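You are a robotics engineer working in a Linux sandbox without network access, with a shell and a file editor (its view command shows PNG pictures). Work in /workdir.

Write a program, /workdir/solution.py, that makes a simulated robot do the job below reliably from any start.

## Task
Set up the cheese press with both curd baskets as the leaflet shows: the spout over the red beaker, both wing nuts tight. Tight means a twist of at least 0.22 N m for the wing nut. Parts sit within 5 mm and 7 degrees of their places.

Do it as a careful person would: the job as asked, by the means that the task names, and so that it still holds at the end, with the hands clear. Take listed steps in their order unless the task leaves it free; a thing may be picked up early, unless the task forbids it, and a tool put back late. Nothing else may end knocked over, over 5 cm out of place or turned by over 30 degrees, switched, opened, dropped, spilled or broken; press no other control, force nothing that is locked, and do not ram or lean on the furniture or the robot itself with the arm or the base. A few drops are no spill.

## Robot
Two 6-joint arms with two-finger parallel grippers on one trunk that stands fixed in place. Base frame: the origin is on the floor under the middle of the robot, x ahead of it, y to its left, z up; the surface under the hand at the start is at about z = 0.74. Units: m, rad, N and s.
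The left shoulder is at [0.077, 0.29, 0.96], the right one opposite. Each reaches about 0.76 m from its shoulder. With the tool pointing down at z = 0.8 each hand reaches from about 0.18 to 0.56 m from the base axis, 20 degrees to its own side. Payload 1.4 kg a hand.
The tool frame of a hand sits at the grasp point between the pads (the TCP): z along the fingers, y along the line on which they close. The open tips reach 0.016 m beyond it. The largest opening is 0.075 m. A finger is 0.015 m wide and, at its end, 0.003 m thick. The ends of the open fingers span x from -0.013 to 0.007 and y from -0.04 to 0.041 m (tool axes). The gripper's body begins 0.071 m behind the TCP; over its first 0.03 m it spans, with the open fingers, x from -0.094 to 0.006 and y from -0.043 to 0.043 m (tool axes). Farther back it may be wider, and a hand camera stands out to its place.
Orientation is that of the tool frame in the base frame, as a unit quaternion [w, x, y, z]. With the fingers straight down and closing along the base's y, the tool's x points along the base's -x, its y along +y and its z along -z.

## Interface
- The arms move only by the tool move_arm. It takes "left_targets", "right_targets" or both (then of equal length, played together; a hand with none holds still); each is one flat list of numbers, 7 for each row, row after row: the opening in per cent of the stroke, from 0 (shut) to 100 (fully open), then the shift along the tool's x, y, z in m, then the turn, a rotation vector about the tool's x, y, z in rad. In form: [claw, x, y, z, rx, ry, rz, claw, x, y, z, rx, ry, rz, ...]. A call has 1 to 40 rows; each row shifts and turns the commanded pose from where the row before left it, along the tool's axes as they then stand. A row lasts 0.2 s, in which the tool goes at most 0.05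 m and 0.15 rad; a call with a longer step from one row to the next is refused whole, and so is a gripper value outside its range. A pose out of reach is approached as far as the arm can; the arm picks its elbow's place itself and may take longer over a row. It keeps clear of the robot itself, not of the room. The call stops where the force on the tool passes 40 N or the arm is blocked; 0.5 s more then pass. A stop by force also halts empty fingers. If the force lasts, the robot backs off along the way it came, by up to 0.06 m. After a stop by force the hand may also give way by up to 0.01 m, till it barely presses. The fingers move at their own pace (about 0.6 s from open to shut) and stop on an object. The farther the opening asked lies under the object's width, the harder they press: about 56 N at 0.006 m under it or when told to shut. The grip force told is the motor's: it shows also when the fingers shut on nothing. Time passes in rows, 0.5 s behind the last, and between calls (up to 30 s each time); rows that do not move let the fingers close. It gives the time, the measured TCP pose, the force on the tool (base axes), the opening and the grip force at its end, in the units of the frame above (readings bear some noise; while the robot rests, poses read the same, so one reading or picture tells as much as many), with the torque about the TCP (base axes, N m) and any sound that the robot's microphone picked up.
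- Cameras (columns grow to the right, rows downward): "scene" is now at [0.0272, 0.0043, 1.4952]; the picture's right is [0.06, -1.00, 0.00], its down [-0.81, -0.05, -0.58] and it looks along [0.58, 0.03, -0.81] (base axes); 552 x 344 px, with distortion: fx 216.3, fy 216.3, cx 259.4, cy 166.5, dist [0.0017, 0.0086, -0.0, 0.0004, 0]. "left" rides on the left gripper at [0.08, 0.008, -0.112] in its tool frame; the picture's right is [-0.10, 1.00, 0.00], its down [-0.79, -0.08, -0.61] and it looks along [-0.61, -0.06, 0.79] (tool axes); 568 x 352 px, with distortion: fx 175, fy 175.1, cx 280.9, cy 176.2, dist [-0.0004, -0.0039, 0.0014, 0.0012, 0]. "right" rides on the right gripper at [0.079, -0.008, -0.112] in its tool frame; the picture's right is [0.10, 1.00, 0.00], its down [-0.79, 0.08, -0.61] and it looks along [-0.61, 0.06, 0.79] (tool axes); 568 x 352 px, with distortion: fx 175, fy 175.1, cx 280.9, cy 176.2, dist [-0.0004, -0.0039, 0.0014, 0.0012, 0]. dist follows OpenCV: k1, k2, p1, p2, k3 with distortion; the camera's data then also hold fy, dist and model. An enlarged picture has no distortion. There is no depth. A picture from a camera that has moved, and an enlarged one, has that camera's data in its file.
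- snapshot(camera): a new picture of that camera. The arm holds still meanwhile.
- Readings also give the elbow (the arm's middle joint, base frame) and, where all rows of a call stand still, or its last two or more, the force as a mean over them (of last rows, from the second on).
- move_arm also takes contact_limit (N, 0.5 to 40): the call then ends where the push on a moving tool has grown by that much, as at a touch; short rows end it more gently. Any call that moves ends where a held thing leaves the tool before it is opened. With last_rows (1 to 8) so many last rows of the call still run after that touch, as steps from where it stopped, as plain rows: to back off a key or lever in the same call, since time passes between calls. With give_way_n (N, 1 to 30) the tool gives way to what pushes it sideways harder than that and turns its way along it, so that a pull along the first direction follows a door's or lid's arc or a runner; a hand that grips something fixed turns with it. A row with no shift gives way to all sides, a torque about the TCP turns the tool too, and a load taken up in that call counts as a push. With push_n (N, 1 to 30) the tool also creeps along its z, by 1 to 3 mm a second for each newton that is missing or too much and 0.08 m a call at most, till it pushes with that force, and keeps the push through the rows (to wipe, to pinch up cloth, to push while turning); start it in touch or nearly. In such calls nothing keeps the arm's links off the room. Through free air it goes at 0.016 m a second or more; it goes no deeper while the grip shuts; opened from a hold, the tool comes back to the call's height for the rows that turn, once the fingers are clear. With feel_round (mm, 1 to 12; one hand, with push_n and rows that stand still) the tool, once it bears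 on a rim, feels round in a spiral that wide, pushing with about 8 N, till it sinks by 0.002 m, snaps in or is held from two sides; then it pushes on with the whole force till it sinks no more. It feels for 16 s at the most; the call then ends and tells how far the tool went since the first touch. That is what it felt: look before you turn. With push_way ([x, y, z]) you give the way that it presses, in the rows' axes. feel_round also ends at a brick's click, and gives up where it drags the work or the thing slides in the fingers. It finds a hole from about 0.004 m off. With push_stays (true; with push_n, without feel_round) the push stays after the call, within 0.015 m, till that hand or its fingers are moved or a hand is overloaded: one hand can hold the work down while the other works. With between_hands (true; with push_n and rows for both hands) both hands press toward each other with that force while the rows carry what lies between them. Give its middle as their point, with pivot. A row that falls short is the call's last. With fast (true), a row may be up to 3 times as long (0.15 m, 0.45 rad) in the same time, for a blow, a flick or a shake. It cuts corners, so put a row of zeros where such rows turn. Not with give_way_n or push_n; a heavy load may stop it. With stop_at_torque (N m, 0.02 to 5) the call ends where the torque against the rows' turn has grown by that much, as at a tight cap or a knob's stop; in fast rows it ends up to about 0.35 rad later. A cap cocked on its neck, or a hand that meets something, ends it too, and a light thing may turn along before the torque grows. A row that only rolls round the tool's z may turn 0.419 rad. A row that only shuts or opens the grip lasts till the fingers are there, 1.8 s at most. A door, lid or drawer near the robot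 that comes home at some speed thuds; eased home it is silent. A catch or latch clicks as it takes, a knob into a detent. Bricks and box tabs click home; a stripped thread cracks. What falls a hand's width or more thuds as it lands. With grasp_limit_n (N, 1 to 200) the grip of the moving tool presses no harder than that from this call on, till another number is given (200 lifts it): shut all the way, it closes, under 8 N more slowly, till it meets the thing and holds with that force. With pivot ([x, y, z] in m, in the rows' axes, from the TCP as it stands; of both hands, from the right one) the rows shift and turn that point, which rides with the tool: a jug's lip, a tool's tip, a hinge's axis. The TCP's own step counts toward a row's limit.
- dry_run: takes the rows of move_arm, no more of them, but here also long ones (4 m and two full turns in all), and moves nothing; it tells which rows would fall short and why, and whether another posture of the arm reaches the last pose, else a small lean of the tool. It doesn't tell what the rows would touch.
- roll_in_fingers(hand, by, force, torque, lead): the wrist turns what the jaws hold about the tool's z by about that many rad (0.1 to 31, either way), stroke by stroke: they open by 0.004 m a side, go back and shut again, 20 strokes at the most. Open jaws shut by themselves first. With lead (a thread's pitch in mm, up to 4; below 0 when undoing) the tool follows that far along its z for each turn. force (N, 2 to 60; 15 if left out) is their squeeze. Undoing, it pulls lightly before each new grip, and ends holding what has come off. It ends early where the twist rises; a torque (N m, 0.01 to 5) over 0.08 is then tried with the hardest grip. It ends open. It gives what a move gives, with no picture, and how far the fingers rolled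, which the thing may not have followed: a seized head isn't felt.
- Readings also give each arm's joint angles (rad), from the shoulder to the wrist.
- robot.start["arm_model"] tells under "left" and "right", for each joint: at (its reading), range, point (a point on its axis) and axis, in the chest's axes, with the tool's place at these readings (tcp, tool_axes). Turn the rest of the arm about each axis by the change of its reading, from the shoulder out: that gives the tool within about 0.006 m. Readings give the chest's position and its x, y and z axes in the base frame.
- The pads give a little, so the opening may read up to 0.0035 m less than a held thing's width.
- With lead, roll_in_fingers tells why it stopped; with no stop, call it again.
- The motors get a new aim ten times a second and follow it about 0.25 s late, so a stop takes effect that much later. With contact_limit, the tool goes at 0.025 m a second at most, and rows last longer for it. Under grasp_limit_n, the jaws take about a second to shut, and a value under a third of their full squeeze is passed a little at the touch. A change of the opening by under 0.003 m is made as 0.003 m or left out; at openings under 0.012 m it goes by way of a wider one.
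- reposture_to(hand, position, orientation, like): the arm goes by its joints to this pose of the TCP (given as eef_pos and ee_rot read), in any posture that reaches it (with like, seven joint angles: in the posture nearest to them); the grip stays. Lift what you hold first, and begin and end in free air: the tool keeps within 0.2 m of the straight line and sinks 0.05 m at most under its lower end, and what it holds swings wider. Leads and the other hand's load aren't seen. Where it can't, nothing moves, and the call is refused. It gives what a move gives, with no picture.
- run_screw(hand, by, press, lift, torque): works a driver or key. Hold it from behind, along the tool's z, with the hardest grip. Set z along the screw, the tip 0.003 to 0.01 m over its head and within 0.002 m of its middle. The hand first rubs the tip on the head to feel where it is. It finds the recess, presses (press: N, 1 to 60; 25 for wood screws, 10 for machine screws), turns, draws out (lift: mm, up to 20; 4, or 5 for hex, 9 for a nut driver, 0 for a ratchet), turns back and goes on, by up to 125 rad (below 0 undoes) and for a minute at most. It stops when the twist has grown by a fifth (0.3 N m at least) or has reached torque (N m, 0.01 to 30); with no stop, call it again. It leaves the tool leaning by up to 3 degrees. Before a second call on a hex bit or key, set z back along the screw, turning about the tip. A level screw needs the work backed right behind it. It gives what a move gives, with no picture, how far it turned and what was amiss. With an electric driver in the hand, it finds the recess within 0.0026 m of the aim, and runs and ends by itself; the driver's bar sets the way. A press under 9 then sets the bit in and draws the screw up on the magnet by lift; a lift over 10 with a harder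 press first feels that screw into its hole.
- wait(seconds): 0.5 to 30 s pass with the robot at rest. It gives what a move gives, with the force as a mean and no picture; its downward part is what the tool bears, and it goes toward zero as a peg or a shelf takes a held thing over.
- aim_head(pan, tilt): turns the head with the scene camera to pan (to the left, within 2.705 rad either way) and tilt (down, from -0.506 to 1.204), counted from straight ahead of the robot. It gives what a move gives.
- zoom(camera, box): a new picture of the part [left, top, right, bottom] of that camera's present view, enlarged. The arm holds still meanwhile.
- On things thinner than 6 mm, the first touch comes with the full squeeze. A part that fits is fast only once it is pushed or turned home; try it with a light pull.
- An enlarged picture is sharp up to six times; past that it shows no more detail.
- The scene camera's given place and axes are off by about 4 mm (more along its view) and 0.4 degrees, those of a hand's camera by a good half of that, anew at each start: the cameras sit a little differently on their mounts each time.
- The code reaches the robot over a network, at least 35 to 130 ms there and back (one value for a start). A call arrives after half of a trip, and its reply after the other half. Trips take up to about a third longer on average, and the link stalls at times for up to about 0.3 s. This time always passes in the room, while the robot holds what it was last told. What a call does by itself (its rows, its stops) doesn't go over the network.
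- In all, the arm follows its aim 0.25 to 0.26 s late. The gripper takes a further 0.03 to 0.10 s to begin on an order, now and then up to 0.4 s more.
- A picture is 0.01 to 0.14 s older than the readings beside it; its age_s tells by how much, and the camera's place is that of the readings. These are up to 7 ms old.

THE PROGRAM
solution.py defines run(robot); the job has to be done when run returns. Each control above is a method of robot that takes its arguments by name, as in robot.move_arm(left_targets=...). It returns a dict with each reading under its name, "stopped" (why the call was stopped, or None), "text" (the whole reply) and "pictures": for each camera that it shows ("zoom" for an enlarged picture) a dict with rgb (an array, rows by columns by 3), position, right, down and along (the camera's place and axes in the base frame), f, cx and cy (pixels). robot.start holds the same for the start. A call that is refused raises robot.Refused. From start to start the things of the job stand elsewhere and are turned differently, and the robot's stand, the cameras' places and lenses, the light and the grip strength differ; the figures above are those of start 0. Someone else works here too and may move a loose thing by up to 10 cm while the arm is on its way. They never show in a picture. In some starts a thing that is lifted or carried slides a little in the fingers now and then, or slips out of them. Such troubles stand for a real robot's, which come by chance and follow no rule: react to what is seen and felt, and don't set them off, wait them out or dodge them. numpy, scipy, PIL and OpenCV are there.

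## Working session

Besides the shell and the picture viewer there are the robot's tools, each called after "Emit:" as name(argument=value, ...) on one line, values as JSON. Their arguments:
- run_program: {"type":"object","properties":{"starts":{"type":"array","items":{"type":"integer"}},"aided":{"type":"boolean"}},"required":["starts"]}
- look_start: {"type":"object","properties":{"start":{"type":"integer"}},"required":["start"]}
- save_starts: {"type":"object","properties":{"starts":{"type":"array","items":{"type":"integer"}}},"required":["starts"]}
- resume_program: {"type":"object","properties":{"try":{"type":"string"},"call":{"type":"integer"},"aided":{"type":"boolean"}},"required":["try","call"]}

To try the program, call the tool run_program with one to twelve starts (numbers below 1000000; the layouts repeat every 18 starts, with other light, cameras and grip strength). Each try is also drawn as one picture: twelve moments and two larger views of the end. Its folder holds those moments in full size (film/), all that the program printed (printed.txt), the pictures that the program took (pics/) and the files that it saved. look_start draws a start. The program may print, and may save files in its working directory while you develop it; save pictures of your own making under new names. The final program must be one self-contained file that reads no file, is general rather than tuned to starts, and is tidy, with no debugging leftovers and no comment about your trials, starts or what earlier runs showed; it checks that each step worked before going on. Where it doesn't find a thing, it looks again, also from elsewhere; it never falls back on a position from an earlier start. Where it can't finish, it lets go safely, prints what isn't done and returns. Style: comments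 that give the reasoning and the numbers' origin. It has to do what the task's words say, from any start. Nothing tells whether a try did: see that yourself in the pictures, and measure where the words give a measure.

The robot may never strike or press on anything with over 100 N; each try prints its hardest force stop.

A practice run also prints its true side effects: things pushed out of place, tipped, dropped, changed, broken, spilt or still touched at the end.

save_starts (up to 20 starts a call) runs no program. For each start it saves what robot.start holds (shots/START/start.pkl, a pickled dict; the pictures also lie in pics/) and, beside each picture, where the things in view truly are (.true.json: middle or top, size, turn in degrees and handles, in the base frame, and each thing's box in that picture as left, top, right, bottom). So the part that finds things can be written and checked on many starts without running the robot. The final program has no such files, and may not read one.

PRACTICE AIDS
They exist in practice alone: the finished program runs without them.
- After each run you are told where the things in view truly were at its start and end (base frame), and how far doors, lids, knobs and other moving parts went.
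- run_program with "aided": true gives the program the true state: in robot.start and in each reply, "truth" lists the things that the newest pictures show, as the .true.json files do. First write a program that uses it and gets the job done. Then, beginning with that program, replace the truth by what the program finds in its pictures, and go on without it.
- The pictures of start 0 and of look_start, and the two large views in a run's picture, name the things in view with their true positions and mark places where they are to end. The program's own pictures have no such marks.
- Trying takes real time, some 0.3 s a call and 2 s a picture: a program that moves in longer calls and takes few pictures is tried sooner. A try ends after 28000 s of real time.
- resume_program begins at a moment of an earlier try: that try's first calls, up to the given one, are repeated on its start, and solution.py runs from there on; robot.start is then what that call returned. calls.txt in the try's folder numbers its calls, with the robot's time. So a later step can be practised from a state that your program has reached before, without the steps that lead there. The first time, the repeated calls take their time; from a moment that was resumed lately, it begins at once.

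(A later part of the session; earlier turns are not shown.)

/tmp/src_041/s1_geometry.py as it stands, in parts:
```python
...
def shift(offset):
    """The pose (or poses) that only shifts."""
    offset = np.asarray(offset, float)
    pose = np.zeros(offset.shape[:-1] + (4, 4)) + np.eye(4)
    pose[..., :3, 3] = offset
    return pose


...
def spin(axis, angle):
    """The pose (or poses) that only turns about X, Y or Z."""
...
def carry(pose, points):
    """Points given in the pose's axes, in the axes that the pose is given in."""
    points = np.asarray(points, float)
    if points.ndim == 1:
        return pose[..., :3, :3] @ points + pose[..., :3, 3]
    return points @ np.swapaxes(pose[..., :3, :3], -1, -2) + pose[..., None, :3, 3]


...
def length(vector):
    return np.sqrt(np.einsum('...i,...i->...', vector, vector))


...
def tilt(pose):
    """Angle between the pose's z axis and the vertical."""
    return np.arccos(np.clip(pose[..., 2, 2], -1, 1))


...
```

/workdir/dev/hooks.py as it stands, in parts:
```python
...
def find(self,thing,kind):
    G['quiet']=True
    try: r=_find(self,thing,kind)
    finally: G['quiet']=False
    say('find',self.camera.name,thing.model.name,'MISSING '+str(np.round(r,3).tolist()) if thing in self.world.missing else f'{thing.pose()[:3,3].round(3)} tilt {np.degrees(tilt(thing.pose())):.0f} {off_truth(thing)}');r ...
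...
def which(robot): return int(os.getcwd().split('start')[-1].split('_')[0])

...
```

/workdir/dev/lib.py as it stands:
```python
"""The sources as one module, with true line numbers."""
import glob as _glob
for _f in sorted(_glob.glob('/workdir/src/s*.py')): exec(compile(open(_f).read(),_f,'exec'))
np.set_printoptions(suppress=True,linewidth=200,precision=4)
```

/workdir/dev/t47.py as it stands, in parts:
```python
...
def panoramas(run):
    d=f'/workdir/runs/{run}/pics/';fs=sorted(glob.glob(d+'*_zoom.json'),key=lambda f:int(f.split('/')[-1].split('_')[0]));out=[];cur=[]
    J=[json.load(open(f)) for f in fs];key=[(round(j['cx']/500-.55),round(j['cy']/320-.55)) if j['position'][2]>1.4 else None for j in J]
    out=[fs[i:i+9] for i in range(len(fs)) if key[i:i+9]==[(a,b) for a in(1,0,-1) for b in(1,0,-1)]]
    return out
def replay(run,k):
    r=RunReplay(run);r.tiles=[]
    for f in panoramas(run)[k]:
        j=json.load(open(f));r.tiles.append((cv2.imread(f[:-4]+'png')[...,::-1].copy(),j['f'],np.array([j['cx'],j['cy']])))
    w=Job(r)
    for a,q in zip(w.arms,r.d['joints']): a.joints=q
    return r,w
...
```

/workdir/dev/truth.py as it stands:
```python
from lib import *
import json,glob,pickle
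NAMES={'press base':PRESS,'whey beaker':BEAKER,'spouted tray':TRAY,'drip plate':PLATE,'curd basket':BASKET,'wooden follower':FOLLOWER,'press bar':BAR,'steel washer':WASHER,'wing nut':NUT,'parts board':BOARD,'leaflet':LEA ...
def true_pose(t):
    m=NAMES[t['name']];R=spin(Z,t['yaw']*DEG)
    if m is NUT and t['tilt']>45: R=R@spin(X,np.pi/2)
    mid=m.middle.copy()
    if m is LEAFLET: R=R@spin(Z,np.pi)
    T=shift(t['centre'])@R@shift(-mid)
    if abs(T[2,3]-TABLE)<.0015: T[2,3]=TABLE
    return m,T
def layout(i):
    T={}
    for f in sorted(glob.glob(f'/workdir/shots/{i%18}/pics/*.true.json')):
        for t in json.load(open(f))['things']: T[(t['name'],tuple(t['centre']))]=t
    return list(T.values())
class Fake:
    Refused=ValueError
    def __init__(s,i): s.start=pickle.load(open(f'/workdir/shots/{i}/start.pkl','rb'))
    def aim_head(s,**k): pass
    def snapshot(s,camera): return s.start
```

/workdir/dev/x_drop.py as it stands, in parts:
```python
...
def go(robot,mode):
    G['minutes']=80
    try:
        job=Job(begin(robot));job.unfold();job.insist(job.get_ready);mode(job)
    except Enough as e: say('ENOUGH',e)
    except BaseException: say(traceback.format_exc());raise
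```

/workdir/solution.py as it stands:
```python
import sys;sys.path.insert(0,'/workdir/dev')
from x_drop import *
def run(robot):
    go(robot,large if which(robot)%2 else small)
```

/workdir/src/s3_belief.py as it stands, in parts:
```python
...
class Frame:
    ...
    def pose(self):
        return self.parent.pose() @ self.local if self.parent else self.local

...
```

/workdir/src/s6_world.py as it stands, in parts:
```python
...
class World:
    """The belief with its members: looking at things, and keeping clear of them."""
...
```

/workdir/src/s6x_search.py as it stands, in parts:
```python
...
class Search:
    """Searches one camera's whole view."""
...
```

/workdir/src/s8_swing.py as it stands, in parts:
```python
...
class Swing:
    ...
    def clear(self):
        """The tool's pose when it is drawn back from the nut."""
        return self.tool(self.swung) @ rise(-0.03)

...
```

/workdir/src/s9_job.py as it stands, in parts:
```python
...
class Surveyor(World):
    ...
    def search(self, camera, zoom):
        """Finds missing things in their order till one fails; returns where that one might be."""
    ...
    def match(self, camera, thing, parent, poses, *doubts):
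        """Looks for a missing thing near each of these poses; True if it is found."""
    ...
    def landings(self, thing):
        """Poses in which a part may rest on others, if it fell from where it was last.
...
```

```bash
cd /workdir; cat tools/build.sh; tools/build.sh; python -c "import solution; print('ok')"; awk 'length>100{print FILENAME": "FNR}' src/*.py; echo ---; cat dev/t17.py; echo ---; cat dev/t47.py; echo ---; cat dev/t48.py; echo ---; cat dev/x_drop.py
```

```text
#!/bin/sh
# concatenates the sources into solution.py
cd /workdir && python - <<'P'
import glob,re
t='\n\n\n'.join(open(f).read().strip('\n') for f in sorted(glob.glob('src/s*.py')))+'\n'
t=re.sub(r'\n{4,}','\n\n\n',t)
open('solution.py','w').write(t);compile(t,'solution.py','exec')
print(len(t.splitlines()),'lines; long:',[i+1 for i,l in enumerate(t.splitlines()) if len(l)>100])
P
2502 lines; long: []
ok
---
from data import *
import os,time,sys,resource
RUNS=['035_start%d'%i for i in(0,3,4,6,10,11,13,14,17)]+['031_start%d'%i for i in(2,7,8)]+['030_start1']+PATHS
_t=Search.trial
def trial(s,th,pic,pose):
    r=_t(s,th,pic,pose)
    if r[3]: s.trials.append((r[0],r[1],s.camera.pose()@r[3].pose,th.model))
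    return r
Search.trial=trial
for k in sys.argv[1:]:
    p=RUNS[int(k)];r,w=load(p) if p.endswith('pkl') else load_run(p);t0=time.time();s=Search(w,w.scene,3);out=[];name=p.split('start')[1].split('/')[0]
    for th in list(w.missing)[:int(os.environ.get('N',99))]:
        s.trials=[];m=th.model;t1=time.time();left=s.find(th);T=[true_pose(t)[1] for t in r.d['truth'] if NAMES[t['name']] is m];err=''
        def wrong(P):
            if not T: return ''
            g=min([gap(x,P) for x in T],key=lambda g:length(g[:3]));a=0 if m.round else wrapped(length(g[3:]),np.pi if m in(BAR,NUT) else 2*np.pi)
            return f'E{length(g[:3])*1e3:.0f}/{a/DEG:.0f}' if length(g[:3])>(.04 if m is LEAFLET else .02) or abs(a)>.12 else ''
        own=[t for t in s.trials if t[3] is m];good=[t for t in own if not wrong(t[2])];bad=[t for t in own if wrong(t[2])];riv=[t for t in s.trials if t[3] is not m]
        def f(ts):
            if not ts: return '-'
            t=max(ts,key=lambda t:t[0]);return f'{t[0]*100:.0f}'+'p'*bool(t[1])
        out.append(m.name[:3]+f(good)+'/'+f(bad)+(str([round(t[0]*100) for t in riv]) if riv else '')+('!MISS%d'%len(left) if th in w.missing else wrong(th.pose()))+(f'({time.time()-t1:.0f}s)' if time.time()-t1>4 else ''))
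    print(name,' '.join(out),'%.0fs'%(time.time()-t0),resource.getrusage(0).ru_maxrss//1024,flush=True)
    cv2.imwrite(f'/tmp/tint{name}.png',PALETTE[s.tints[1]]//(2-s.table[...,None]))
---
from data import *
import sys,time
def panoramas(run):
    d=f'/workdir/runs/{run}/pics/';fs=sorted(glob.glob(d+'*_zoom.json'),key=lambda f:int(f.split('/')[-1].split('_')[0]));out=[];cur=[]
    J=[json.load(open(f)) for f in fs];key=[(round(j['cx']/500-.55),round(j['cy']/320-.55)) if j['position'][2]>1.4 else None for j in J]
    out=[fs[i:i+9] for i in range(len(fs)) if key[i:i+9]==[(a,b) for a in(1,0,-1) for b in(1,0,-1)]]
    return out
def replay(run,k):
    r=RunReplay(run);r.tiles=[]
    for f in panoramas(run)[k]:
        j=json.load(open(f));r.tiles.append((cv2.imread(f[:-4]+'png')[...,::-1].copy(),j['f'],np.array([j['cx'],j['cy']])))
    w=Job(r)
    for a,q in zip(w.arms,r.d['joints']): a.joints=q
    return r,w
if __name__=='__main__':
  _t=Search.trial
  def trial(s,th,pic,pose):
    r=_t(s,th,pic,pose)
    if r[3]: s.trials.append((r[0],r[1],r[3].score,s.camera.pose()@r[3].pose))
    return r
  Search.trial=trial
  for a in sys.argv[1:]:
    run,k=a.split(':');r,w=replay(run,int(k));s=Search(w,w.scene,3);s.trials=[]
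    for th in list(w.missing)[:-2]: s.find(th)
    out=[]
    for th in w.missing[-2:]:
        s.trials=[];t0=time.time();left=s.find(th);b=max(s.trials,key=lambda t:t[0],default=None)
        out.append(('MISS%d '%len(left) if th in w.missing else 'ok ')+(f'{b[0]:.2f} sc {b[2]:.2f} at {b[3][:3,3].round(3)} tilt {np.degrees(tilt(b[3])):.0f} n={len(s.trials)}' if b else '')+f' {time.time()-t0:.0f}s')
    print(a,[t.model.name[:4] for t in w.missing],*out,sep=' | ',flush=True)
    cv2.imwrite(f'/tmp/tint{run[-2:]}.png',np.vstack([s.picture.rgb[...,::-1],PALETTE[s.tints[1]]]))
---
from data import *
import sys,time
def panoramas(run):
    d=f'/workdir/runs/{run}/pics/';fs=sorted(glob.glob(d+'*_zoom.json'),key=lambda f:int(f.split('/')[-1].split('_')[0]));out=[];cur=[]
    J=[json.load(open(f)) for f in fs];key=[(round(j['cx']/500-.55),round(j['cy']/320-.55)) if j['position'][2]>1.4 else None for j in J]
    out=[fs[i:i+9] for i in range(len(fs)) if key[i:i+9]==[(a,b) for a in(1,0,-1) for b in(1,0,-1)]]
    return out
def replay(run,k):
    r=RunReplay(run);r.tiles=[]
    for f in panoramas(run)[k]:
        j=json.load(open(f));r.tiles.append((cv2.imread(f[:-4]+'png')[...,::-1].copy(),j['f'],np.array([j['cx'],j['cy']])))
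    w=Job(r)
    for a,q in zip(w.arms,r.d['joints']): a.joints=q
    return r,w
if __name__=='__main__':
  _t=Search.trial
  def trial(s,th,pic,pose):
    r=_t(s,th,pic,pose)
    if r[3]: s.trials.append((r[0],r[1],r[3].score,s.camera.pose()@r[3].pose))
    return r
  Search.trial=trial
  for a in sys.argv[1:]:
    run,k=a.split(':');r,w=replay(run,int(k));s=Search(w,w.scene,3);s.trials=[]
    for th in list(w.missing)[:-2]: s.find(th)
    out=[]
    w.missing.append(Thing(w.belief,NUT,np.eye(4)))
    for th in w.missing[-3:]:
        s.trials=[];t0=time.time();left=s.find(th);b=max(s.trials,key=lambda t:t[0],default=None)
        out.append(('MISS%d '%len(left) if th in w.missing else 'ok ')+(f'{b[0]:.2f}/{b[2]:.2f} {b[3][:3,3].round(2)}' if b else '')+f' {time.time()-t0:.0f}s')
    print(a,[t.model.name[:4] for t in w.missing],*out,sep=' | ',flush=True)
    cv2.imwrite(f'/tmp/tint{run[-2:]}.png',np.vstack([s.picture.rgb[...,::-1],PALETTE[s.tints[1]]]))
---
"""Practice only: lets parts go in awkward places, to exercise the recovery code."""
from hooks import *
R=np.random.default_rng()
class Skip(BaseException): pass
_visit=Surveyor.visit
def visit(s,*a,**k):
    G['visits']=G.get('visits',0)+1
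    if G['visits']>9: raise Skip('too many visits')
    return _visit(s,*a,**k)
Surveyor.visit=visit
def release(job,arm):
    arm.grip(min(.075,arm.way.pinch.opening+.008));arm.glide(rise(.02)@arm.pose());arm.grip(0)
def truth_of(job,th):
    r=G['robot'].snapshot(camera='scene');ts=[t for t in r.get('truth',[]) if NAMES.get(t['name']) is th.model]
    c=th.pose()[:3,3];return [(t['centre'],t['tilt'],t['yaw']) for t in sorted(ts,key=lambda t:length(c-t['centre']))]
def test(job,th,drop):
    """drop(way) leaves the part somewhere; then it has to be brought to a free spot, upright."""
    G['visits']=0;G['troubles']=0;state={'n':0}
    def step():
        if not state['n']:
            if not drop(): state['n']=-1;return
            state['n']=1;say('DROPPED',th.model.name,th.pose()[:3,3].round(3));raise Slip('test')
        if state['n']==1: state['n']=2;say('LANDED',th.model.name,truth_of(job,th)[:1],'est tilt %.0f'%np.degrees(tilt(th.pose())))
        for _ in range(4):
            spots=[s for s in job.spots(th,60) if tilt(s.pose())<1]
            seat=min(spots,key=lambda s:abs(s.burden-.5)+s.station(job,th,1).least()) if th.model is not NUT else next(s for s in spots if s.station(job,th,1).least()<3)
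            t,way,to=job.plan([th],seat);job.move(t,way,to)
            if to is seat: return
        raise Trouble('not stood up')
    try:
        job.insist(step);say('RESULT',th.model.name,'SKIPPED' if state['n']<0 else 'OK','troubles',G['troubles'],truth_of(job,th)[:1])
    except (Trouble,Skip,Enough) as e:
        if 'real time' in str(e): raise
        say('RESULT',th.model.name,'FAIL',e,truth_of(job,th));G['visits']=0
        with suppress(Trouble,Skip): job.clear_hands()
        shot(job,f'{job.robot.n}',job.arms[0],th.pose()[:3,3],.12)
        if th in job.things: job.lose(th)
        job.missing.remove(th);job.suspect=None
def large(job):
    G['most']=5;done=[]
    for seat in [job.seats[k] for k in R.permutation(8)]:
        parts=[p for p in job.all(seat.model) if p not in done]
        if not parts: continue
        th=parts[0];done.append(th);fake=Seat(seat.model,job.press,seat.place,seat.entry/MM,rods=seat.rods)
        def drop():
            t,way,to=job.plan([th],fake);job.suspect=th;job.pick_up(th,way);arm=way.arm
            tool=rise(to.entry+.022)@to.pose()@to.arrival(job,arm)@way.roll@inverse(th.local)
            path,room=job.route(arm,arm.reach(tool));k=max(1,int(len(path)*R.uniform(.1,.9)));arm.lead[:]=0
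            arm.follow(path[:k],np.clip(.8*room[:k],8*MM,30*MM));release(job,arm);return True
        test(job,th,drop)
def small(job):
    G['most']=6
    for k in range(8):
        model=WASHER if k in(2,5) else NUT
        if not job.all(model): continue
        th=job.all(model)[R.integers(len(job.all(model)))];board=job.all(BOARD)[0];kind=['board','plinth','board','slab','board','board','peg','slab'][k]
        def place():
            sx=R.choice([-1,1])
            if kind=='board': return carry(board.pose(),[sx*R.uniform(.022,.029),R.uniform(-.085,0),.008])
            if kind=='plinth': return carry(job.press.pose(),[sx*R.uniform(.112,.122),R.uniform(-.11,.06),.022])
            if kind=='peg': return carry(job.press.pose(),[sx*R.uniform(.06,.075),R.uniform(-.08,.06),.022])
            return np.array([R.uniform(.176,.188),R.uniform(-.2,.2),TABLE])
        def drop():
            for _ in range(4):
                spot=min(job.spots(th,30),key=lambda s:tilt(s.pose())+s.burden);t,way,to=job.plan([th],spot)
                if to: break
                job.move(t,way,to)
            job.suspect=th;job.pick_up(th,way);arm=way.arm
            tools=shift([place() for _ in range(30)])[:,None]@rise(.012)@pinches_at([(0,0)],4,range(0,360,30)).reshape(-1,4,4)
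            tools=tools.reshape(-1,4,4);costs=hand_costs(job,arm,tools,way.pinch.opening+.008,th,HOVER)+R.uniform(0,2,len(tools))
            if costs.min()==np.inf: job.put_away(arm);return False
            tool=tools[costs.argmin()];job.travel(arm,aloft(tool,HOVER));arm.settle(tool,within=1.5*MM);say('PLACE',kind);release(job,arm);return True
        test(job,th,drop)
def go(robot,mode):
    G['minutes']=80
    try:
        job=Job(begin(robot));job.unfold();job.insist(job.get_ready);mode(job)
    except Enough as e: say('ENOUGH',e)
    except BaseException: say(traceback.format_exc());raise
```

```bash
cd /workdir; cat dev/data.py; echo ---; cat dev/hooks.py; echo; cat tools/xd.py; rm dev/t48.py
```

```text
from truth import *
class Replay(Fake):
    """Scene zooms cut from the stored 3x tiles."""
        d=s.d=pickle.load(open(path,'rb'));s.start=d['start'];s.plain=d['plain'];p=s.plain['pictures']['scene'];s.f=p['f'];s.c=np.array([p['cx'],p['cy']])
        s.tiles=[(cv2.imdecode(t['rgb'],1),t['f'],np.array([t['cx'],t['cy']])) for b,t in d['tiles']];s.n=0
    def snapshot(s,camera): return s.plain
    def zoom(s,camera,box):
        s.n+=1;k=552/(box[2]-box[0]);f=s.f*k;c=(s.c+.5-box[:2])*k-.5;out=np.zeros((344,552,3),np.uint8)
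        for im,tf,tc in s.tiles:
            M=np.c_[np.eye(2)*f/tf,c-tc*f/tf];w=cv2.warpAffine(im,M,(552,344),flags=cv2.INTER_LINEAR,borderMode=cv2.BORDER_REPLICATE);m=cv2.warpAffine(np.ones(im.shape[:2],np.uint8),M,(552,344),flags=cv2.INTER_NEAREST)>0;out[m]=w[m]
        return {'pictures':{'zoom':dict(s.plain['pictures']['scene'],rgb=out,f=f,cx=c[0],cy=c[1])}}
def load(path):
    r=Replay(path);w=Job(r)
    for a,q in zip(w.arms,r.d['joints']): a.joints=q
    return r,w
PATHS=sorted(glob.glob('/workdir/runs/02[89]_start*/data.pkl'))

class RunReplay(Replay):
    """The first panorama of a run."""
    def __init__(s,run):
        d=f'/workdir/runs/{run}/pics/';i=int(run.split('start')[1].split('_')[0]);s.start=pickle.load(open(f'/workdir/shots/{i%18}/start.pkl','rb'))
        def pic(n):
            j=json.load(open(n[:-3]+'json'));j['rgb']=cv2.imread(n)[...,::-1].copy();return j
        p=pic(d+'002_scene.png');s.plain={'pictures':{'scene':p}};s.f=p['f'];s.c=np.array([p['cx'],p['cy']]);s.n=0
        z=[pic(n) for n in sorted(glob.glob(d+'*_zoom.png'))[1:10]]
        s.all=[(t['rgb'],t['f'],np.array([t['cx'],t['cy']])) for t in z];s.tiles=s.all
        s.d={'joints':[parked(type('A',(),{'sign':k})) for k in(1,-1)],'truth':layout(i)}
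def load_run(run):
    r=RunReplay(run);w=Job(r)
    for a,q in zip(w.arms,r.d['joints']): a.joints=q
    return r,w
PALETTE=np.zeros((64,3),np.uint8);PALETTE[[1,2,4,8,16,32,6,12]]=[(160,60,0),(230,230,230),(60,140,220),(0,255,255),(0,0,255),(60,60,60),(200,200,255),(0,200,120)]
---
"""Development harness: call counting, logging of fits, checkpoints."""
from truth import *
import lib,time,os,functools,traceback
class Proxy:
    def __init__(s,robot): s._r=robot;s.n=0;s.start=robot.start;s.Refused=robot.Refused;s.last=robot.start;s.clock=robot.start['clock'];s.truth=[]
    def __getattr__(s,k):
        if k.startswith('_'): raise AttributeError(k)
        f=getattr(s._r,k)
        def g(**kw):
            r=f(**kw);s.n+=1;s.last=r;s.clock=r.get('clock',s.clock)
            if 'left_eef_pos' in r: s.reading=r
            if r.get('truth'): s.truth=r['truth']
            if r.get('stopped'): say('STOPPED',r['stopped'])
            if 'out of reach' in r.get('text',''): say('STOPPED',[l for l in r['text'].splitlines() if 'out of reach' in l])
            for line in r.get('text','').splitlines():
                if any(w in line.lower() for w in('sound','heard','thud','click','crack')): say('SOUND',line)
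            return r
        return g
    def __getstate__(s): return {'n':s.n}
    def __setstate__(s,d): s.__dict__.update(d)
G={'log':open('log.txt','a') if 'runs' in os.getcwd() else None,'t0':time.time(),'k':0,'fits':[]}
def say(*a): print(f"[{G['robot'].n:4d} {G['robot'].clock:5.0f}s {time.time()-G['t0']:4.0f}]",*a,file=G['log'],flush=True)
def mm(v): return np.round(np.asarray(v)*1e3,1)
def md(g): return f'{mm(g[:3])} {np.degrees(g[3:]).round(1)}'
def overlay(pic,fits):
    im=pic.rgb.copy()
    for f in fits:
        for T,c in((f.expected,(255,0,255)),(f.pose,(0,255,0))):
            for u in pic.project(carry(T,f.points))[::1 if c[1] else 3]: cv2.circle(im,tuple((u*16).astype(int)),12,c,-1,cv2.LINE_AA,4)
    return im
_fit=World.fit
def fit(self,pic,thing,*jolt):
    f=_fit(self,pic,thing,*jolt)
    if G.get('quiet') or G.get('many') and not(f and f.score>.5): return f
    if not hasattr(pic,'k'): G['k']=pic.k=G['robot'].n;pic.fits=[]
    if f is None: say('  fit',pic.camera.name,thing.model.name,'not in view');return f
    if jolt and pic.fits and f.score<pic.fits[-1].score+.06: return f
    g=gap(f.expected,f.pose);pic.fits.append(f);R=thing.pose()[:3,:3]
    say(f'  {"JOLT" if jolt else "fit"} {pic.camera.name} {thing.model.name} n={len(f.points)} sc={f.score:.2f} d={md(np.r_[R@g[:3],R@g[3:]])} chi={np.sqrt(g@f.prior@g):.1f} sig={mm(np.sqrt(f.doubt.diagonal()[:3]))}')
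    os.makedirs('fits',exist_ok=True);cv2.imwrite(f'fits/{pic.k:04d}.jpg',overlay(pic,pic.fits)[...,::-1],[cv2.IMWRITE_JPEG_QUALITY,80])
    return f
World.fit=fit
_suppose=World.suppose
def suppose(s,cam,th,poses,*a,**k):
    G['many']=len(poses)>3
    try: return _suppose(s,cam,th,poses,*a,**k)
    finally: G['many']=False
World.suppose=suppose
_find=Search.find
def find(self,thing,kind):
    G['quiet']=True
    try: r=_find(self,thing,kind)
    finally: G['quiet']=False
    say('find',self.camera.name,thing.model.name,'MISSING '+str(np.round(r,3).tolist()) if thing in self.world.missing else f'{thing.pose()[:3,3].round(3)} tilt {np.degrees(tilt(thing.pose())):.0f} {off_truth(thing)}');return r
Search.find=find
def off_truth(th):
    m=th.model;ts=[t for t in G['robot'].truth if NAMES.get(t['name']) is m]
    if not ts: return ''
    c=carry(th.pose(),m.middle);t=min(ts,key=lambda t:length(c-t['centre']))
    return f"| est-true {mm(c-t['centre'])} true {t['centre']} tilt {t['tilt']} yaw {t['yaw']}"
def wrap(cls,name,fmt):
    f=getattr(cls,name)
    @functools.wraps(f)
    def g(self,*a,**k):
        r=f(self,*a,**k);say(name,fmt(self,r,*a,**k));return r
    setattr(cls,name,g)
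wrap(Arm,'settle',lambda s,r,tool,point=PAD,**k:f'{s.side} miss {mm(s.miss(tool,point))} {np.degrees(length(gap(s.pose(),tool)[3:])):.2f}')
wrap(Arm,'lower',lambda s,r,tool,point=PAD,**k:f'{s.side} above {mm(r)} miss {mm(s.miss(tool,point))} F {G["robot"].last[s.side+"_force"]}')
if os.environ.get('STEER'): wrap(Arm,'steer',lambda s,r,tool,point,onward=0,free=0:f'      miss {mm(s.miss(rise(onward)@tool,point))} rot {np.degrees(gap(s.pose(),tool)[3:]).round(2)} lead {mm(s.lead[:3])}')
wrap(Arm,'grip',lambda s,r,o,**k:f'{s.side} {mm(o)} -> {mm(s.width)} {s.squeeze}N')
wrap(World,'travel',lambda s,r,arm,goal:f'{arm.side} to {arm.pose()[:3,3].round(3)} q {arm.joints.round(2)}')
def calib(job):
    for a in job.arms: say(a.side,'dq',np.degrees(a.offset).round(1),'sag',mm(a.sag),'foot',mm(a.foot_error),'cam',md(gap(a.camera.mount,a.camera.local)))
def compare(job,only=None):
    G['robot'].snapshot(camera='scene')
    for t in G['robot'].last.get('truth',[]):
        m=NAMES[t['name']]
        if only is not None and m is not only.model or not job.all(m): continue
        th=min(job.all(m),key=lambda th:length(carry(th.pose(),m.middle)-t['centre']))
        if only in(None,th): say('  truth',m.name,'est-true',mm(carry(th.pose(),m.middle)-t['centre']),'true',t['centre'],'tilt',t['tilt'],'est',np.degrees(tilt(th.pose())).round(1),'yaw',t['yaw'])
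def checkpoint(job,name):
    pickle.dump(job,open(f'{name}.pkl','wb'));say('CHECKPOINT',name,'call',job.robot.n)
for _cls in (Model,Pinch):
    def _red(self): 
        for k,v in vars(lib).items():
            if v is self: return (_get,(k,))
        for m,ps in PINCHES.items():
            ps=ps+ROUGH.get(m,[])
            if self in ps: return (_pinch,(m,ps.index(self)))
    _cls.__reduce__=_red
def _get(k): return getattr(lib,k)
def _pinch(m,i): return (PINCHES[m]+ROUGH.get(m,[]))[i]
def begin(robot):
    G['robot']=Proxy(robot);return G['robot']
def resume(robot,path):
    job=pickle.load(open(path,'rb'));n=job.robot.n;job.robot.__init__(robot);job.robot.n=n;G['robot']=job.robot
    for a in job.arms: a.offset,a.sag,a.foot_error,a.play=np.split(a.errors,[6,11,14])
    return job
def which(robot): return int(os.getcwd().split('start')[-1].split('_')[0])

def truths(job,names=('wing nut',)):
    r=G['robot'].snapshot(camera='scene')
    for t in r.get('truth',[]):
        if t['name'] in names: say('  TRUTH',{k:v for k,v in t.items() if k not in('box','size','name')})
def shot(job,name,arm,point,r=.04):
    ims=[]
    for cam in (arm.camera,job.scene):
        px=cam.pixels(point+r*np.r_[np.eye(3),-np.eye(3)]);ims.append(cv2.resize(cam.enlarge(px.min(0),px.max(0)).rgb,(568,352)))
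    cv2.imwrite(f'shot_{name}.jpg',np.vstack(ims)[...,::-1])
def state(arm,tag=''):
    r=G['robot'].reading;T=arm.pose();A=arm.links(arm.aim())[-1];g=gap(T,A);R=T[:3,:3]
    say(tag,'pad',mm(carry(T,PAD)),'lag',md(np.r_[R@g[:3],R@g[3:]]),'F',r[arm.side+'_force'],'M',r[arm.side+'_moment'],'w',mm(arm.width),'held',mm(arm.held.pose()[:3,3]) if arm.held else '')

def before(cls,name,fmt):
    f=getattr(cls,name)
    @functools.wraps(f)
    def g(self,*a,**k):
        say('>>',name,fmt(self,*a,**k))
        try: return f(self,*a,**k)
        except Trouble as t:
            if not hasattr(t,'told'): t.told=1;say('!! TROUBLE',t,'@',' < '.join(f'{x.name}:{x.lineno}' for x in traceback.extract_tb(t.__traceback__)[::-1] if x.name!='g'))
            raise
    setattr(cls,name,g)
def lean(T): return f'{np.degrees(np.arcsin(-T[2,0])):.0f}'
before(Porter,'move',lambda s,th,c,to:f"{th.model.name} {th.pose()[:3,3].round(3)} {c.arm.side} pinch {(PINCHES[th.model]+ROUGH.get(th.model,[])).index(c.pinch)}{'R'*c.pinch.rough} cost {c.cost:.1f} lean {lean(th.level(c.pinch.rough)@c.tool)} tilt {np.degrees(tilt(th.pose())):.0f} roll {np.degrees(np.arcsin(th.pose()[2,0])):.0f} to "+(f"{to.base.model.name} {to.pose()[:3,3].round(3)} tilt {np.degrees(tilt(to.pose())):.0f}" if to else 'AWAY'))
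for _n in('recover','clear_hands','survey','trace'): before(Porter,_n,lambda s,*a:'')
before(Porter,'put_away',lambda s,a:a.side)
before(Porter,'peek',lambda s,t,l:t.model.name)
before(Porter,'lose',lambda s,t:t.model.name)
wrap(Porter,'locate',lambda s,r,t,si:f'{len(si)} sights {t in s.things} {t.pose()[:3,3].round(3)} {off_truth(t)}')
wrap(Porter,'match',lambda s,r,c,t,p,poses,*a:f'{c.name} {t.model.name} {len(poses)} poses {r} tilt {np.degrees(tilt(t.pose())):.0f} {off_truth(t)}')
wrap(Seat,'arrival',lambda s,r,w,a:f'lean {lean(s.pose()@r@a.way.roll@inverse(a.held.local))} slid {md(gap(a.way.tool,a.way.roll@inverse(a.held.local)))}')
_move=Porter.move
def move(s,th,c,to):
    _move(s,th,c,to);say('== moved',th.model.name,'off seat',md(gap(to.base.pose()@to.place,th.pose())) if to else '',off_truth(th))
Porter.move=move
wrap(Surveyor,'calibrate',lambda s,r,a:f"{a.side} dq {np.degrees(a.offset).round(1)} foot {mm(a.foot_error)} {off_truth(s.press)}")
wrap(Swing,'stroke',lambda s,r,step,sink,tw:f'turned {r[0]/DEG:.0f} tight {r[1]} span {s.span/DEG:.0f} last {np.round(tw[-6:],2)} {off_truth(s.nut)}')
wrap(Swing,'bite',lambda s,r:f'at {s.swung/DEG:.0f} play {r/DEG:.0f} width {mm(s.arm.width)}')
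def _stepper(name):
    f=getattr(Job,name)
    @functools.wraps(f)
    def g(self,*a):
        if G['log'] and not any(x.held or x.way for x in self.arms) and not G.get('depth'): checkpoint(self,f'cp{self.robot.n:04d}')
        G['depth']=G.get('depth',0)+1
        try: return f(self,*a)
        finally: G['depth']-=1
    setattr(Job,name,g);before(Job,name,lambda s,*a:' '.join(x.model.name if hasattr(x,'model') else str(x) for x in a))
for _n in('get_ready','fill','draw_near','screw'): _stepper(_n)
def full(robot,path=None):
    """The whole program, or its rest from a checkpoint."""
    try:
        if path:
            job=resume(robot,path);job.unfold=lambda:0
            if job.ground is not None: job.get_ready=lambda:0
            Job.__getstate__=lambda s:{k:v for k,v in vars(s).items() if k not in('unfold','get_ready')}
            job.undone=['x']*13;lib.Job=lambda r:setattr(lib,'Job',Job) or job;lib.run(job.robot)
        else: lib.run(begin(robot))
    except Enough as e: say('ENOUGH',e);print('ENOUGH',e)
    except BaseException: say(traceback.format_exc());raise
    import resource;u=resource.getrusage(resource.RUSAGE_SELF);say('END cpu',round(u.ru_utime+u.ru_stime),'MB',u.ru_maxrss//1024)

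_let_go=Porter.let_go
def let_go(s,arm,seat,turn):
    if seat.rods:
        th=arm.held;off=(th.pose()-seat.pose())[:3,3];v=(th.pose()-arm.camera.pose())[:3,3];a=np.arctan2(v[1],v[0])
        say('ONROD',th.model.name,'along,across,z',mm(spin(Z,-a)[:3,:3]@off),'elev %.0f'%np.degrees(np.arcsin(-v[2]/length(v))),'tilt %.1f'%np.degrees(tilt(th.pose())))
    return _let_go(s,arm,seat,turn)
Porter.let_go=let_go
class Enough(BaseException): pass
_recover=Porter.recover
def recover(s):
    G['troubles']=G.get('troubles',0)+1
    if G['troubles']>G.get('most',14): raise Enough('too many troubles')
    return _recover(s)
Porter.recover=recover
_send=Arm.send
def send(s,*a,**k):
    if G.get('robot') and time.time()-G['t0']>G.get('minutes',130)*60: raise Enough('out of real time')
    return _send(s,*a,**k)
Arm.send=send
def fast():
    """Only two strokes a nut."""
    G['minutes']=55;_stroke=Swing.stroke
    def stroke(s,*a):
        r=_stroke(s,*a);s.count=getattr(s,'count',0)+1
        if s.count==2: raise StopIteration
        return r
    Swing.stroke=stroke;_screw=Job.screw
    def screw(s,seat,tight):
        if getattr(seat,'done',0): return 0
        try: _screw(s,seat,tight)
        except StopIteration: seat.done=1
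        return 0
    Job.screw=screw

import glob,re,sys
for f in sorted(glob.glob(f'runs/{sys.argv[1]}_start*/log.txt'),key=lambda f:(int(f.split('start')[1].split('/')[0])%2,f)):
    s=f.split('start')[1].split('/')[0];cur=''
    for l in open(f):
        n=l[1:5].strip();t=re.sub(r'^\[.*?\] ','',l.strip())
        if t.startswith('PLACE'): cur+=t[6:]+' '
        if t.startswith('DROPPED'): cur+=f'@{n} z{float(t.split()[-1].strip("]")) if t.split()[-1]!="]" else float(t.split()[-2]):.2f} '
        if t.startswith('LANDED'): cur+='land '+re.sub(r'[\[\]\(\),]','',t[t.index('['):])+' '
        if t.startswith('>> trace'): cur+='T'
        if t.startswith('>> peek'): cur+='P'
        if t.startswith('>> move') and 'AWAY' in t: cur+='R '
        if t.startswith('RESULT'):
            r=re.sub(r'[\[\]\(\),]','',t[7:]).replace('troubles','tr').replace('too many','>').replace('wing ','').replace('drip ','')
            ok=' OK ' in r
            print(s,' '.join(r.split()[:4]) if ok else r[:75],'|',cur);cur=''
```

```bash
cd /workdir; sed -i 's/def trial(s,th,pic,pose):/def trial(s,th,kind,pic,pose):/; s/r=_t(s,th,pic,pose)/r=_t(s,th,kind,pic,pose)/; s/s\.find(th)/s.find(th,KINDS[th.model])/g' dev/t17.py dev/t47.py
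python tools/xd.py 046 | tail -32 | cut -c1-190
cat > dev/t51.py <<'E'
from t47 import *
def pans(run): return [int(p[0].split('/')[-1].split('_')[0]) for p in panoramas(run)]
for s in (97,99,101,103,105,107): print(s,pans(f'046_start{s}'))
E
cd dev; python t51.py; cd ..; for s in 99 101 103 105 107; do echo $s; grep -E "DROPPED|find scene press|RESULT" runs/046_start$s/log.txt | cut -c1-100|head -14; done; cat tools/pics.py
```

```text
103 basket OK tr 1 | @463 z0.88 land 0.645 0.238 0.766 0 -117.0 est tilt 0 
103 tray FAIL > visits 0.515 -0.143 0.76 13 55.0 | @565 z0.88 TP
103 basket OK tr 1 | @697 z0.87 land 0.482 0.22 0.766 0 156.0 est tilt 0 
103 bar OK tr 1 | @790 z0.81 land 0.496 -0.467 0.749 0 179.0 est tilt 0 
103 follower OK tr 1 | @884 z0.83 land 0.66 0.39 0.756 0 5.0 est tilt 0 
105 beaker FAIL > visits 0.363 0.358 0.79 90 94.0 | @123 z0.91 TP
105 plate FAIL > visits 0.575 0.007 0.758 13 -94.0 | @246 z0.95 TTTP
105 basket FAIL > visits 0.511 0.386 0.766 0 -177.0 0.385 0.234 0.789 0 151.0 | @443 z0.96 TP
105 tray FAIL > visits 0.345 0.01 0.761 15 -58.0 | @566 z0.93 TP
105 follower OK tr 1 | @689 z0.95 land 0.418 0.397 0.756 0 44.0 est tilt 0 
107 basket OK tr 1 | P@120 z0.92 land 0.287 0.346 0.766 0 178.0 est tilt 0 
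107 basket OK tr 1 | @201 z0.92 land 0.428 0.373 0.766 0 128.0 est tilt 0 
107 plate OK tr 1 | @287 z0.99 Tland 0.412 0.151 0.812 3 -77.0 est tilt 3 
107 follower FAIL > visits 0.277 0.526 0.756 180 172.0 0.467 0.573 0.756 0 8.0 | @381 z0.88 Tland 0.281 0.529 0.756 180 173.0 est tilt 7 TTT
107 beaker FAIL > visits 0.238 0.09 0.762 90 -64.0 | @573 z0.87 TP
107 bar OK tr 1 | @667 z0.89 land 0.527 -0.128 0.749 0 175.0 est tilt 0 
97 plate FAIL > visits 0.558 -0.19 0.754 178 -75.0 | @100 z1.03 P
97 basket FAIL > visits 0.372 0.075 0.766 0 -112.0 0.596 0.243 0.766 0 -159.0 | @202 z0.88 P
97 bar FAIL > visits 0.493 -0.438 0.749 0 -62.0 | P
97 follower FAIL > visits 0.482 0.378 0.756 0 -65.0 0.622 0.407 0.756 0 83.0 | @397 z0.89 P
97 beaker FAIL > visits 0.341 0.146 0.762 90 91.0 | @513 z0.84 P
97 follower FAIL > visits 0.482 0.378 0.756 0 -65.0 0.437 0.045 0.785 176 82.0 | @637 z0.99 P
97 tray FAIL > visits 0.493 0.026 0.814 8 -67.0 | @754 z0.86 TP
97 basket FAIL > visits 0.371 0.075 0.766 0 -113.0 0.488 0.194 0.78 18 -137.0 | @854 z1.09 P
99 follower FAIL > visits 0.395 0.196 0.768 18 11.0 0.526 0.427 0.756 0 -2.0 | P@185 z0.90 TP
99 follower FAIL > visits 0.395 0.196 0.768 18 11.0 0.477 0.198 0.784 61 -2.0 | @300 z0.90 TP
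99 beaker FAIL > visits 0.378 0.27 0.762 90 116.0 | @412 z0.82 TP
99 tray FAIL > visits 0.37 0.047 0.818 10 -24.0 | @517 z0.94 TP
99 plate FAIL > visits 0.335 -0.068 0.758 13 -78.0 | @656 z0.95 TP
99 bar OK tr 1 | @773 z1.03 land 0.405 -0.144 0.749 180 9.0 est tilt 0 
99 basket FAIL > visits 0.21 0.293 0.766 0 -175.0 0.399 0.473 0.788 90 108.0 | @850 z0.87 TTP
99 basket FAIL > visits 0.399 0.473 0.788 90 108.0 0.981 0.915 0.048 90 110.0 | @981 z0.90 TP
97 [12, 134, 245, 332, 449, 575, 695, 818, 913]
99 [12, 89, 122, 178, 228, 349, 465, 573, 715, 832, 911, 936, 1043]
101 [12, 133, 181, 270, 361, 451, 601, 701, 732, 771, 800, 860, 980]
103 [12, 170, 347, 435, 519, 622, 757, 852, 947]
105 [12, 162, 295, 322, 345, 498, 625, 750, 817, 862]
107 [12, 97, 158, 245, 335, 434, 481, 524, 582, 631, 728]
99
[  22    13s   47] find scene press [0.383 0.089 0.74 ] tilt 0 | est-true [-0.4 -1.3  2.6] true [0.3
[ 185   216s  445] DROPPED follower [0.405 0.189 0.896]
[ 274   311s  620] RESULT follower FAIL too many visits [([0.395, 0.196, 0.768], 18, 11.0), ([0.526,
[ 300   348s  653] DROPPED follower [0.473 0.223 0.9  ]
[ 388   443s  832] RESULT follower FAIL too many visits [([0.395, 0.196, 0.768], 18, 11.0), ([0.477,
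[ 412   476s  860] DROPPED beaker [0.337 0.246 0.824]
[ 495   574s 1059] RESULT beaker FAIL too many visits [([0.378, 0.27, 0.762], 90, 116.0)]
[ 517   608s 1093] DROPPED tray [0.375 0.053 0.937]
[ 623   727s 1333] RESULT tray FAIL too many visits [([0.37, 0.047, 0.818], 10, -24.0)]
[ 656   769s 1367] DROPPED drip plate [ 0.345 -0.043  0.95 ]
[ 749   871s 1541] RESULT drip plate FAIL too many visits [([0.335, -0.068, 0.758], 13, -78.0)]
[ 773   905s 1569] DROPPED bar [0.433 0.022 1.03 ]
[ 830   959s 1647] RESULT bar OK troubles 1 [([0.312, -0.155, 0.749], 180, -3.0)]
[ 850   986s 1671] DROPPED basket [0.428 0.147 0.873]
101
[  19    15s   22] find scene press [0.449 0.159 0.74 ] tilt 0 | est-true [-0.7  8.8  2.7] true [0.4
[  98   117s  179] DROPPED follower [0.4   0.46  0.963]
[ 203   187s  301] RESULT follower OK troubles 2 [([0.371, 0.492, 0.756], 0, 89.0)]
[ 225   213s  325] DROPPED bar [ 0.545 -0.133  0.872]
[ 292   264s  403] RESULT bar OK troubles 1 [([0.459, -0.28, 0.749], 0, -171.0)]
[ 312   293s  434] DROPPED drip plate [ 0.471 -0.045  0.94 ]
[ 379   350s  544] RESULT drip plate OK troubles 1 [([0.472, -0.094, 0.752], 0, -86.0)]
[ 400   380s  576] DROPPED basket [0.405 0.19  1.009]
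[ 460   429s  657] RESULT basket OK troubles 1 [([0.236, 0.102, 0.766], 0, -12.0)]
[ 481   458s  686] DROPPED beaker [0.326 0.194 0.817]
[ 618   647s 1055] RESULT beaker OK troubles 3 [([0.279, 0.263, 0.756], 180, -179.0)]
[ 640   672s 1082] DROPPED tray [0.398 0.134 1.006]
[ 772   776s 1351] RESULT tray FAIL too many visits [([0.338, 0.133, 0.778], 28, -75.0)]
[ 797   809s 1378] DROPPED basket [0.502 0.173 0.882]
103
[  22    14s   48] find scene press [0.535 0.103 0.74 ] tilt 0 | est-true [-0.3  4.9  2.6] true [0.5
[ 130   159s  332] DROPPED drip plate [ 0.557 -0.039  0.948]
[ 268   272s  562] RESULT drip plate FAIL too many visits [([0.556, -0.067, 0.758], 13, 169.0)]
[ 298   304s  588] DROPPED follower [0.472 0.358 0.833]
[ 361   352s  676] RESULT follower OK troubles 1 [([0.557, 0.324, 0.756], 0, 97.0)]
[ 382   381s  704] DROPPED beaker [ 0.354 -0.106  0.811]
[ 443   445s  848] RESULT beaker OK troubles 1 [([0.35, -0.123, 0.756], 0, -60.0)]
[ 463   472s  873] DROPPED basket [0.668 0.239 0.878]
[ 543   532s  980] RESULT basket OK troubles 1 [([0.679, 0.283, 0.766], 0, -113.0)]
[ 565   563s 1011] DROPPED tray [ 0.518 -0.104  0.882]
[ 668   683s 1323] RESULT tray FAIL too many visits [([0.515, -0.143, 0.76], 13, 55.0)]
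[ 697   714s 1346] DROPPED basket [0.495 0.212 0.869]
[ 765   772s 1448] RESULT basket OK troubles 1 [([0.445, 0.293, 0.766], 0, 175.0)]
[ 790   799s 1472] DROPPED bar [ 0.501 -0.463  0.809]
105
[  22    13s   34] find scene press [0.49  0.167 0.74 ] tilt 0 | est-true [0.6 5.8 2.4] true [0.465,
[ 123   155s  285] DROPPED beaker [0.349 0.366 0.912]
[ 222   276s  479] RESULT beaker FAIL too many visits [([0.363, 0.358, 0.79], 90, 94.0)]
[ 246   307s  510] DROPPED drip plate [0.585 0.011 0.954]
[ 415   431s  769] RESULT drip plate FAIL too many visits [([0.575, 0.007, 0.758], 13, -94.0)]
[ 443   470s  813] DROPPED basket [0.403 0.229 0.959]
[ 541   570s 1016] RESULT basket FAIL too many visits [([0.511, 0.386, 0.766], 0, -177.0), ([0.385, 
[ 566   604s 1053] DROPPED tray [0.361 0.003 0.93 ]
[ 665   717s 1344] RESULT tray FAIL too many visits [([0.345, 0.01, 0.761], 15, -58.0)]
[ 689   751s 1370] DROPPED follower [0.419 0.403 0.95 ]
[ 746   797s 1448] RESULT follower OK troubles 1 [([0.359, 0.474, 0.756], 0, 27.0)]
[ 799   853s 1528] DROPPED bar [ 0.425 -0.213  0.801]
    job.insist(step);say('RESULT',th.model.name,'SKIPPED' if state['n']<0 else 'OK','troubles',G['tr
107
[  19    16s   29] find scene press [0.396 0.16  0.74 ] tilt 0 | est-true [-0.3 -4.2  2.4] true [0.3
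[ 120   156s  236] DROPPED basket [0.281 0.338 0.923]
[ 183   206s  311] RESULT basket OK troubles 1 [([0.27, 0.39, 0.766], 0, 170.0)]
[ 201   233s  344] DROPPED basket [0.431 0.374 0.924]
[ 267   289s  445] RESULT basket OK troubles 1 [([0.426, 0.458, 0.766], 0, 102.0)]
[ 287   316s  473] DROPPED drip plate [0.416 0.148 0.994]
[ 353   384s  595] RESULT drip plate OK troubles 1 [([0.444, -0.046, 0.752], 0, 158.0)]
[ 381   416s  633] DROPPED follower [0.357 0.492 0.877]
[ 550   545s  894] RESULT follower FAIL too many visits [([0.277, 0.526, 0.756], 180, 172.0), ([0.46
[ 573   582s  923] DROPPED beaker [0.285 0.186 0.874]
[ 643   673s 1091] RESULT beaker FAIL too many visits [([0.238, 0.09, 0.762], 90, -64.0)]
[ 667   707s 1121] DROPPED bar [ 0.496 -0.075  0.894]
[ 726   757s 1192] RESULT bar OK troubles 1 [([0.437, -0.236, 0.749], 0, -150.0)]
    job.insist(step);say('RESULT',th.model.name,'SKIPPED' if state['n']<0 else 'OK','troubles',G['tr
"""pics.py RUN first last -> picture files of those calls (by order of zoom/snapshot calls)"""
import sys,glob
d='/workdir/runs/'+sys.argv[1]
calls=[int(l.split()[0]) for l in open(d+'/calls.txt') if l.split()[-1] in('zoom','snapshot')]
fs=[f for f in sorted(glob.glob(d+'/pics/*.png'),key=lambda f:int(f.split('/')[-1].split('_')[0])) if not f.split('/')[-1].startswith('000')]
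m=dict(zip(calls,fs));print(len(calls),len(fs),file=sys.stderr)
print(*[m[int(a)] for a in sys.argv[2:]])
```

```bash
cd /workdir; cat > dev/t51.py <<'E'
from t47 import *
CASES=[(103,1,PLATE,(.557,-.039),(.556,-.067,.758,13)),(103,5,TRAY,(.518,-.104),(.515,-.143,.76,13)),(105,1,BEAKER,(.349,.366),(.363,.358,.79,90)),
(105,2,PLATE,(.585,.011),(.575,.007,.758,13)),(105,5,BASKET,(.403,.229),(.385,.234,.789,0)),(105,6,TRAY,(.361,.003),(.345,.01,.761,15)),
(101,7,TRAY,(.398,.134),(.338,.133,.778,28)),(107,9,BEAKER,(.285,.186),(.238,.09,.762,90)),(99,10,BASKET,(.428,.147),(.399,.473,.788,90)),
(99,4,FOLLOWER,(.405,.189),(.395,.196,.768,18)),(99,6,BEAKER,(.337,.246),(.378,.27,.762,90)),(99,8,PLATE,(.345,-.043),(.335,-.068,.758,13))]
_fit=World.fit
def fit(s,pic,th,*a):
    f=_fit(s,pic,th,*a)
    if f: LOG.append((f.score,f.share,s.scene.pose()@f.pose))
    return f
LOG=[];World.fit=fit
for i in sys.argv[1:]:
    st,k,m,last,true=CASES[int(i)];r,w=replay(f'046_start{st}',k);s=Search(w,w.scene,3);t0=time.time()
    th=[t for t in w.missing if t.model is m][-1]
    for t in list(w.missing):
        if t is not th and not KINDS[t.model].small: s.find(t,KINDS[t.model])
    w.missing[:]=[th];th.last=shift([*last,.9])
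    if m is TRAY: th.last=th.last@spin(Z,float(os.environ.get('YAW',0))*DEG) if 0 else th.last@spin(Z,{103:55,105:-58,101:-75}[st]*DEG+.15)
    t0=time.time();t,leads=w.search(w.scene,3);how='search'
    if t:
        how='match';LOG.clear();th.put(None,th.last,np.zeros((6,6)));poses=w.landings(th);t1=time.time();w.match(w.scene,th,None,poses,8,4,5,15)
        b=sorted(LOG,key=lambda l:-l[0])[:4];how+=f' n={len(poses)} {time.time()-t1:.0f}s '+' '.join(f'{x[0]:.2f}/{x[1]:.2f}@{length((carry(x[2],m.middle)-true[:3]))*1e3:.0f}' for x in b)
    print(i,st,m.name,how,'FOUND' if th in w.things else 'MISS',((carry(th.pose(),m.middle)-true[:3])*1e3).round(),f'tilt {np.degrees(tilt(th.pose())):.0f}/{true[3]}',f'{time.time()-t0:.0f}s',flush=True)
E
cat tools/both.sh; tools/both.sh dev/t51.py "0 1 2 3 4 5" "6 7 8 9 10 11"
```

```text
#!/bin/bash
# both.sh script "args A" "args B"
cd /workdir; export OMP_NUM_THREADS=1 OPENBLAS_NUM_THREADS=1
timeout 570 python $1 $2 > /tmp/a.txt 2>&1 &
timeout 570 python $1 $3 > /tmp/b.txt 2>&1
wait; cat /tmp/a.txt /tmp/b.txt
0 103 drip plate match n=57 2s 0.71/1.00@2 0.71/1.00@2 0.71/1.00@2 0.71/1.00@2 FOUND [ 4.  8. -1.] tilt 13/13 6s
1 103 tray match n=57 2s 0.71/1.00@1 0.71/1.00@3 0.70/1.00@2 0.70/1.00@3 FOUND [ -5.  -2. -12.] tilt 11/13 14s
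2 105 beaker match n=57 2s 0.40/1.00@43 0.38/1.00@48 0.38/1.00@44 0.38/0.98@48 MISS [-86. -10. -34.] tilt 0/90 23s
3 105 drip plate match n=57 3s 0.69/1.00@5 0.69/1.00@4 0.69/1.00@7 0.69/1.00@5 FOUND [ 1.  2. -0.] tilt 13/13 6s
4 105 basket search FOUND [ 3.  2. -1.] tilt 0/0 21s
5 105 tray match n=57 2s 0.77/1.00@5 0.76/1.00@5 0.76/1.00@5 0.76/1.00@5 FOUND [ 5.  1. -2.] tilt 15/15 14s
6 101 tray match n=57 2s 0.94/0.93@8 0.92/0.93@8 0.90/0.98@7 0.90/1.00@7 FOUND [ 1. 12. -2.] tilt 26/28 6s
7 107 beaker search FOUND [5. 1. 0.] tilt 89/90 3s
8 99 basket search FOUND [5. 5. 0.] tilt 90/90 17s
9 99 follower match n=57 2s 0.78/0.89@5 0.78/0.89@5 0.78/0.89@5 0.77/0.98@5 FOUND [6. 1. 3.] tilt 18/18 5s
10 99 beaker search FOUND [5. 7. 0.] tilt 89/90 11s
11 99 drip plate match n=57 2s 0.81/1.00@11 0.81/1.00@11 0.81/1.00@11 0.80/1.00@11 FOUND [ 4.  6. -0.] tilt 12/13 6s
```

```bash
cd /workdir; sed -i 's/R.uniform(.176,.188)/R.uniform(.192,.205)/' dev/x_drop.py; sed -i "s/G\['minutes'\]=80/G['minutes']=62/" dev/x_drop.py
cat > tools/stub_drop.py <<'E'
import sys
sys.path.insert(0,'/workdir/dev')
from x_drop import *
def run(robot): go(robot, large if which(robot)%2 else small)
E
cp tools/stub_drop.py solution.py
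```

```text
(no output)
```

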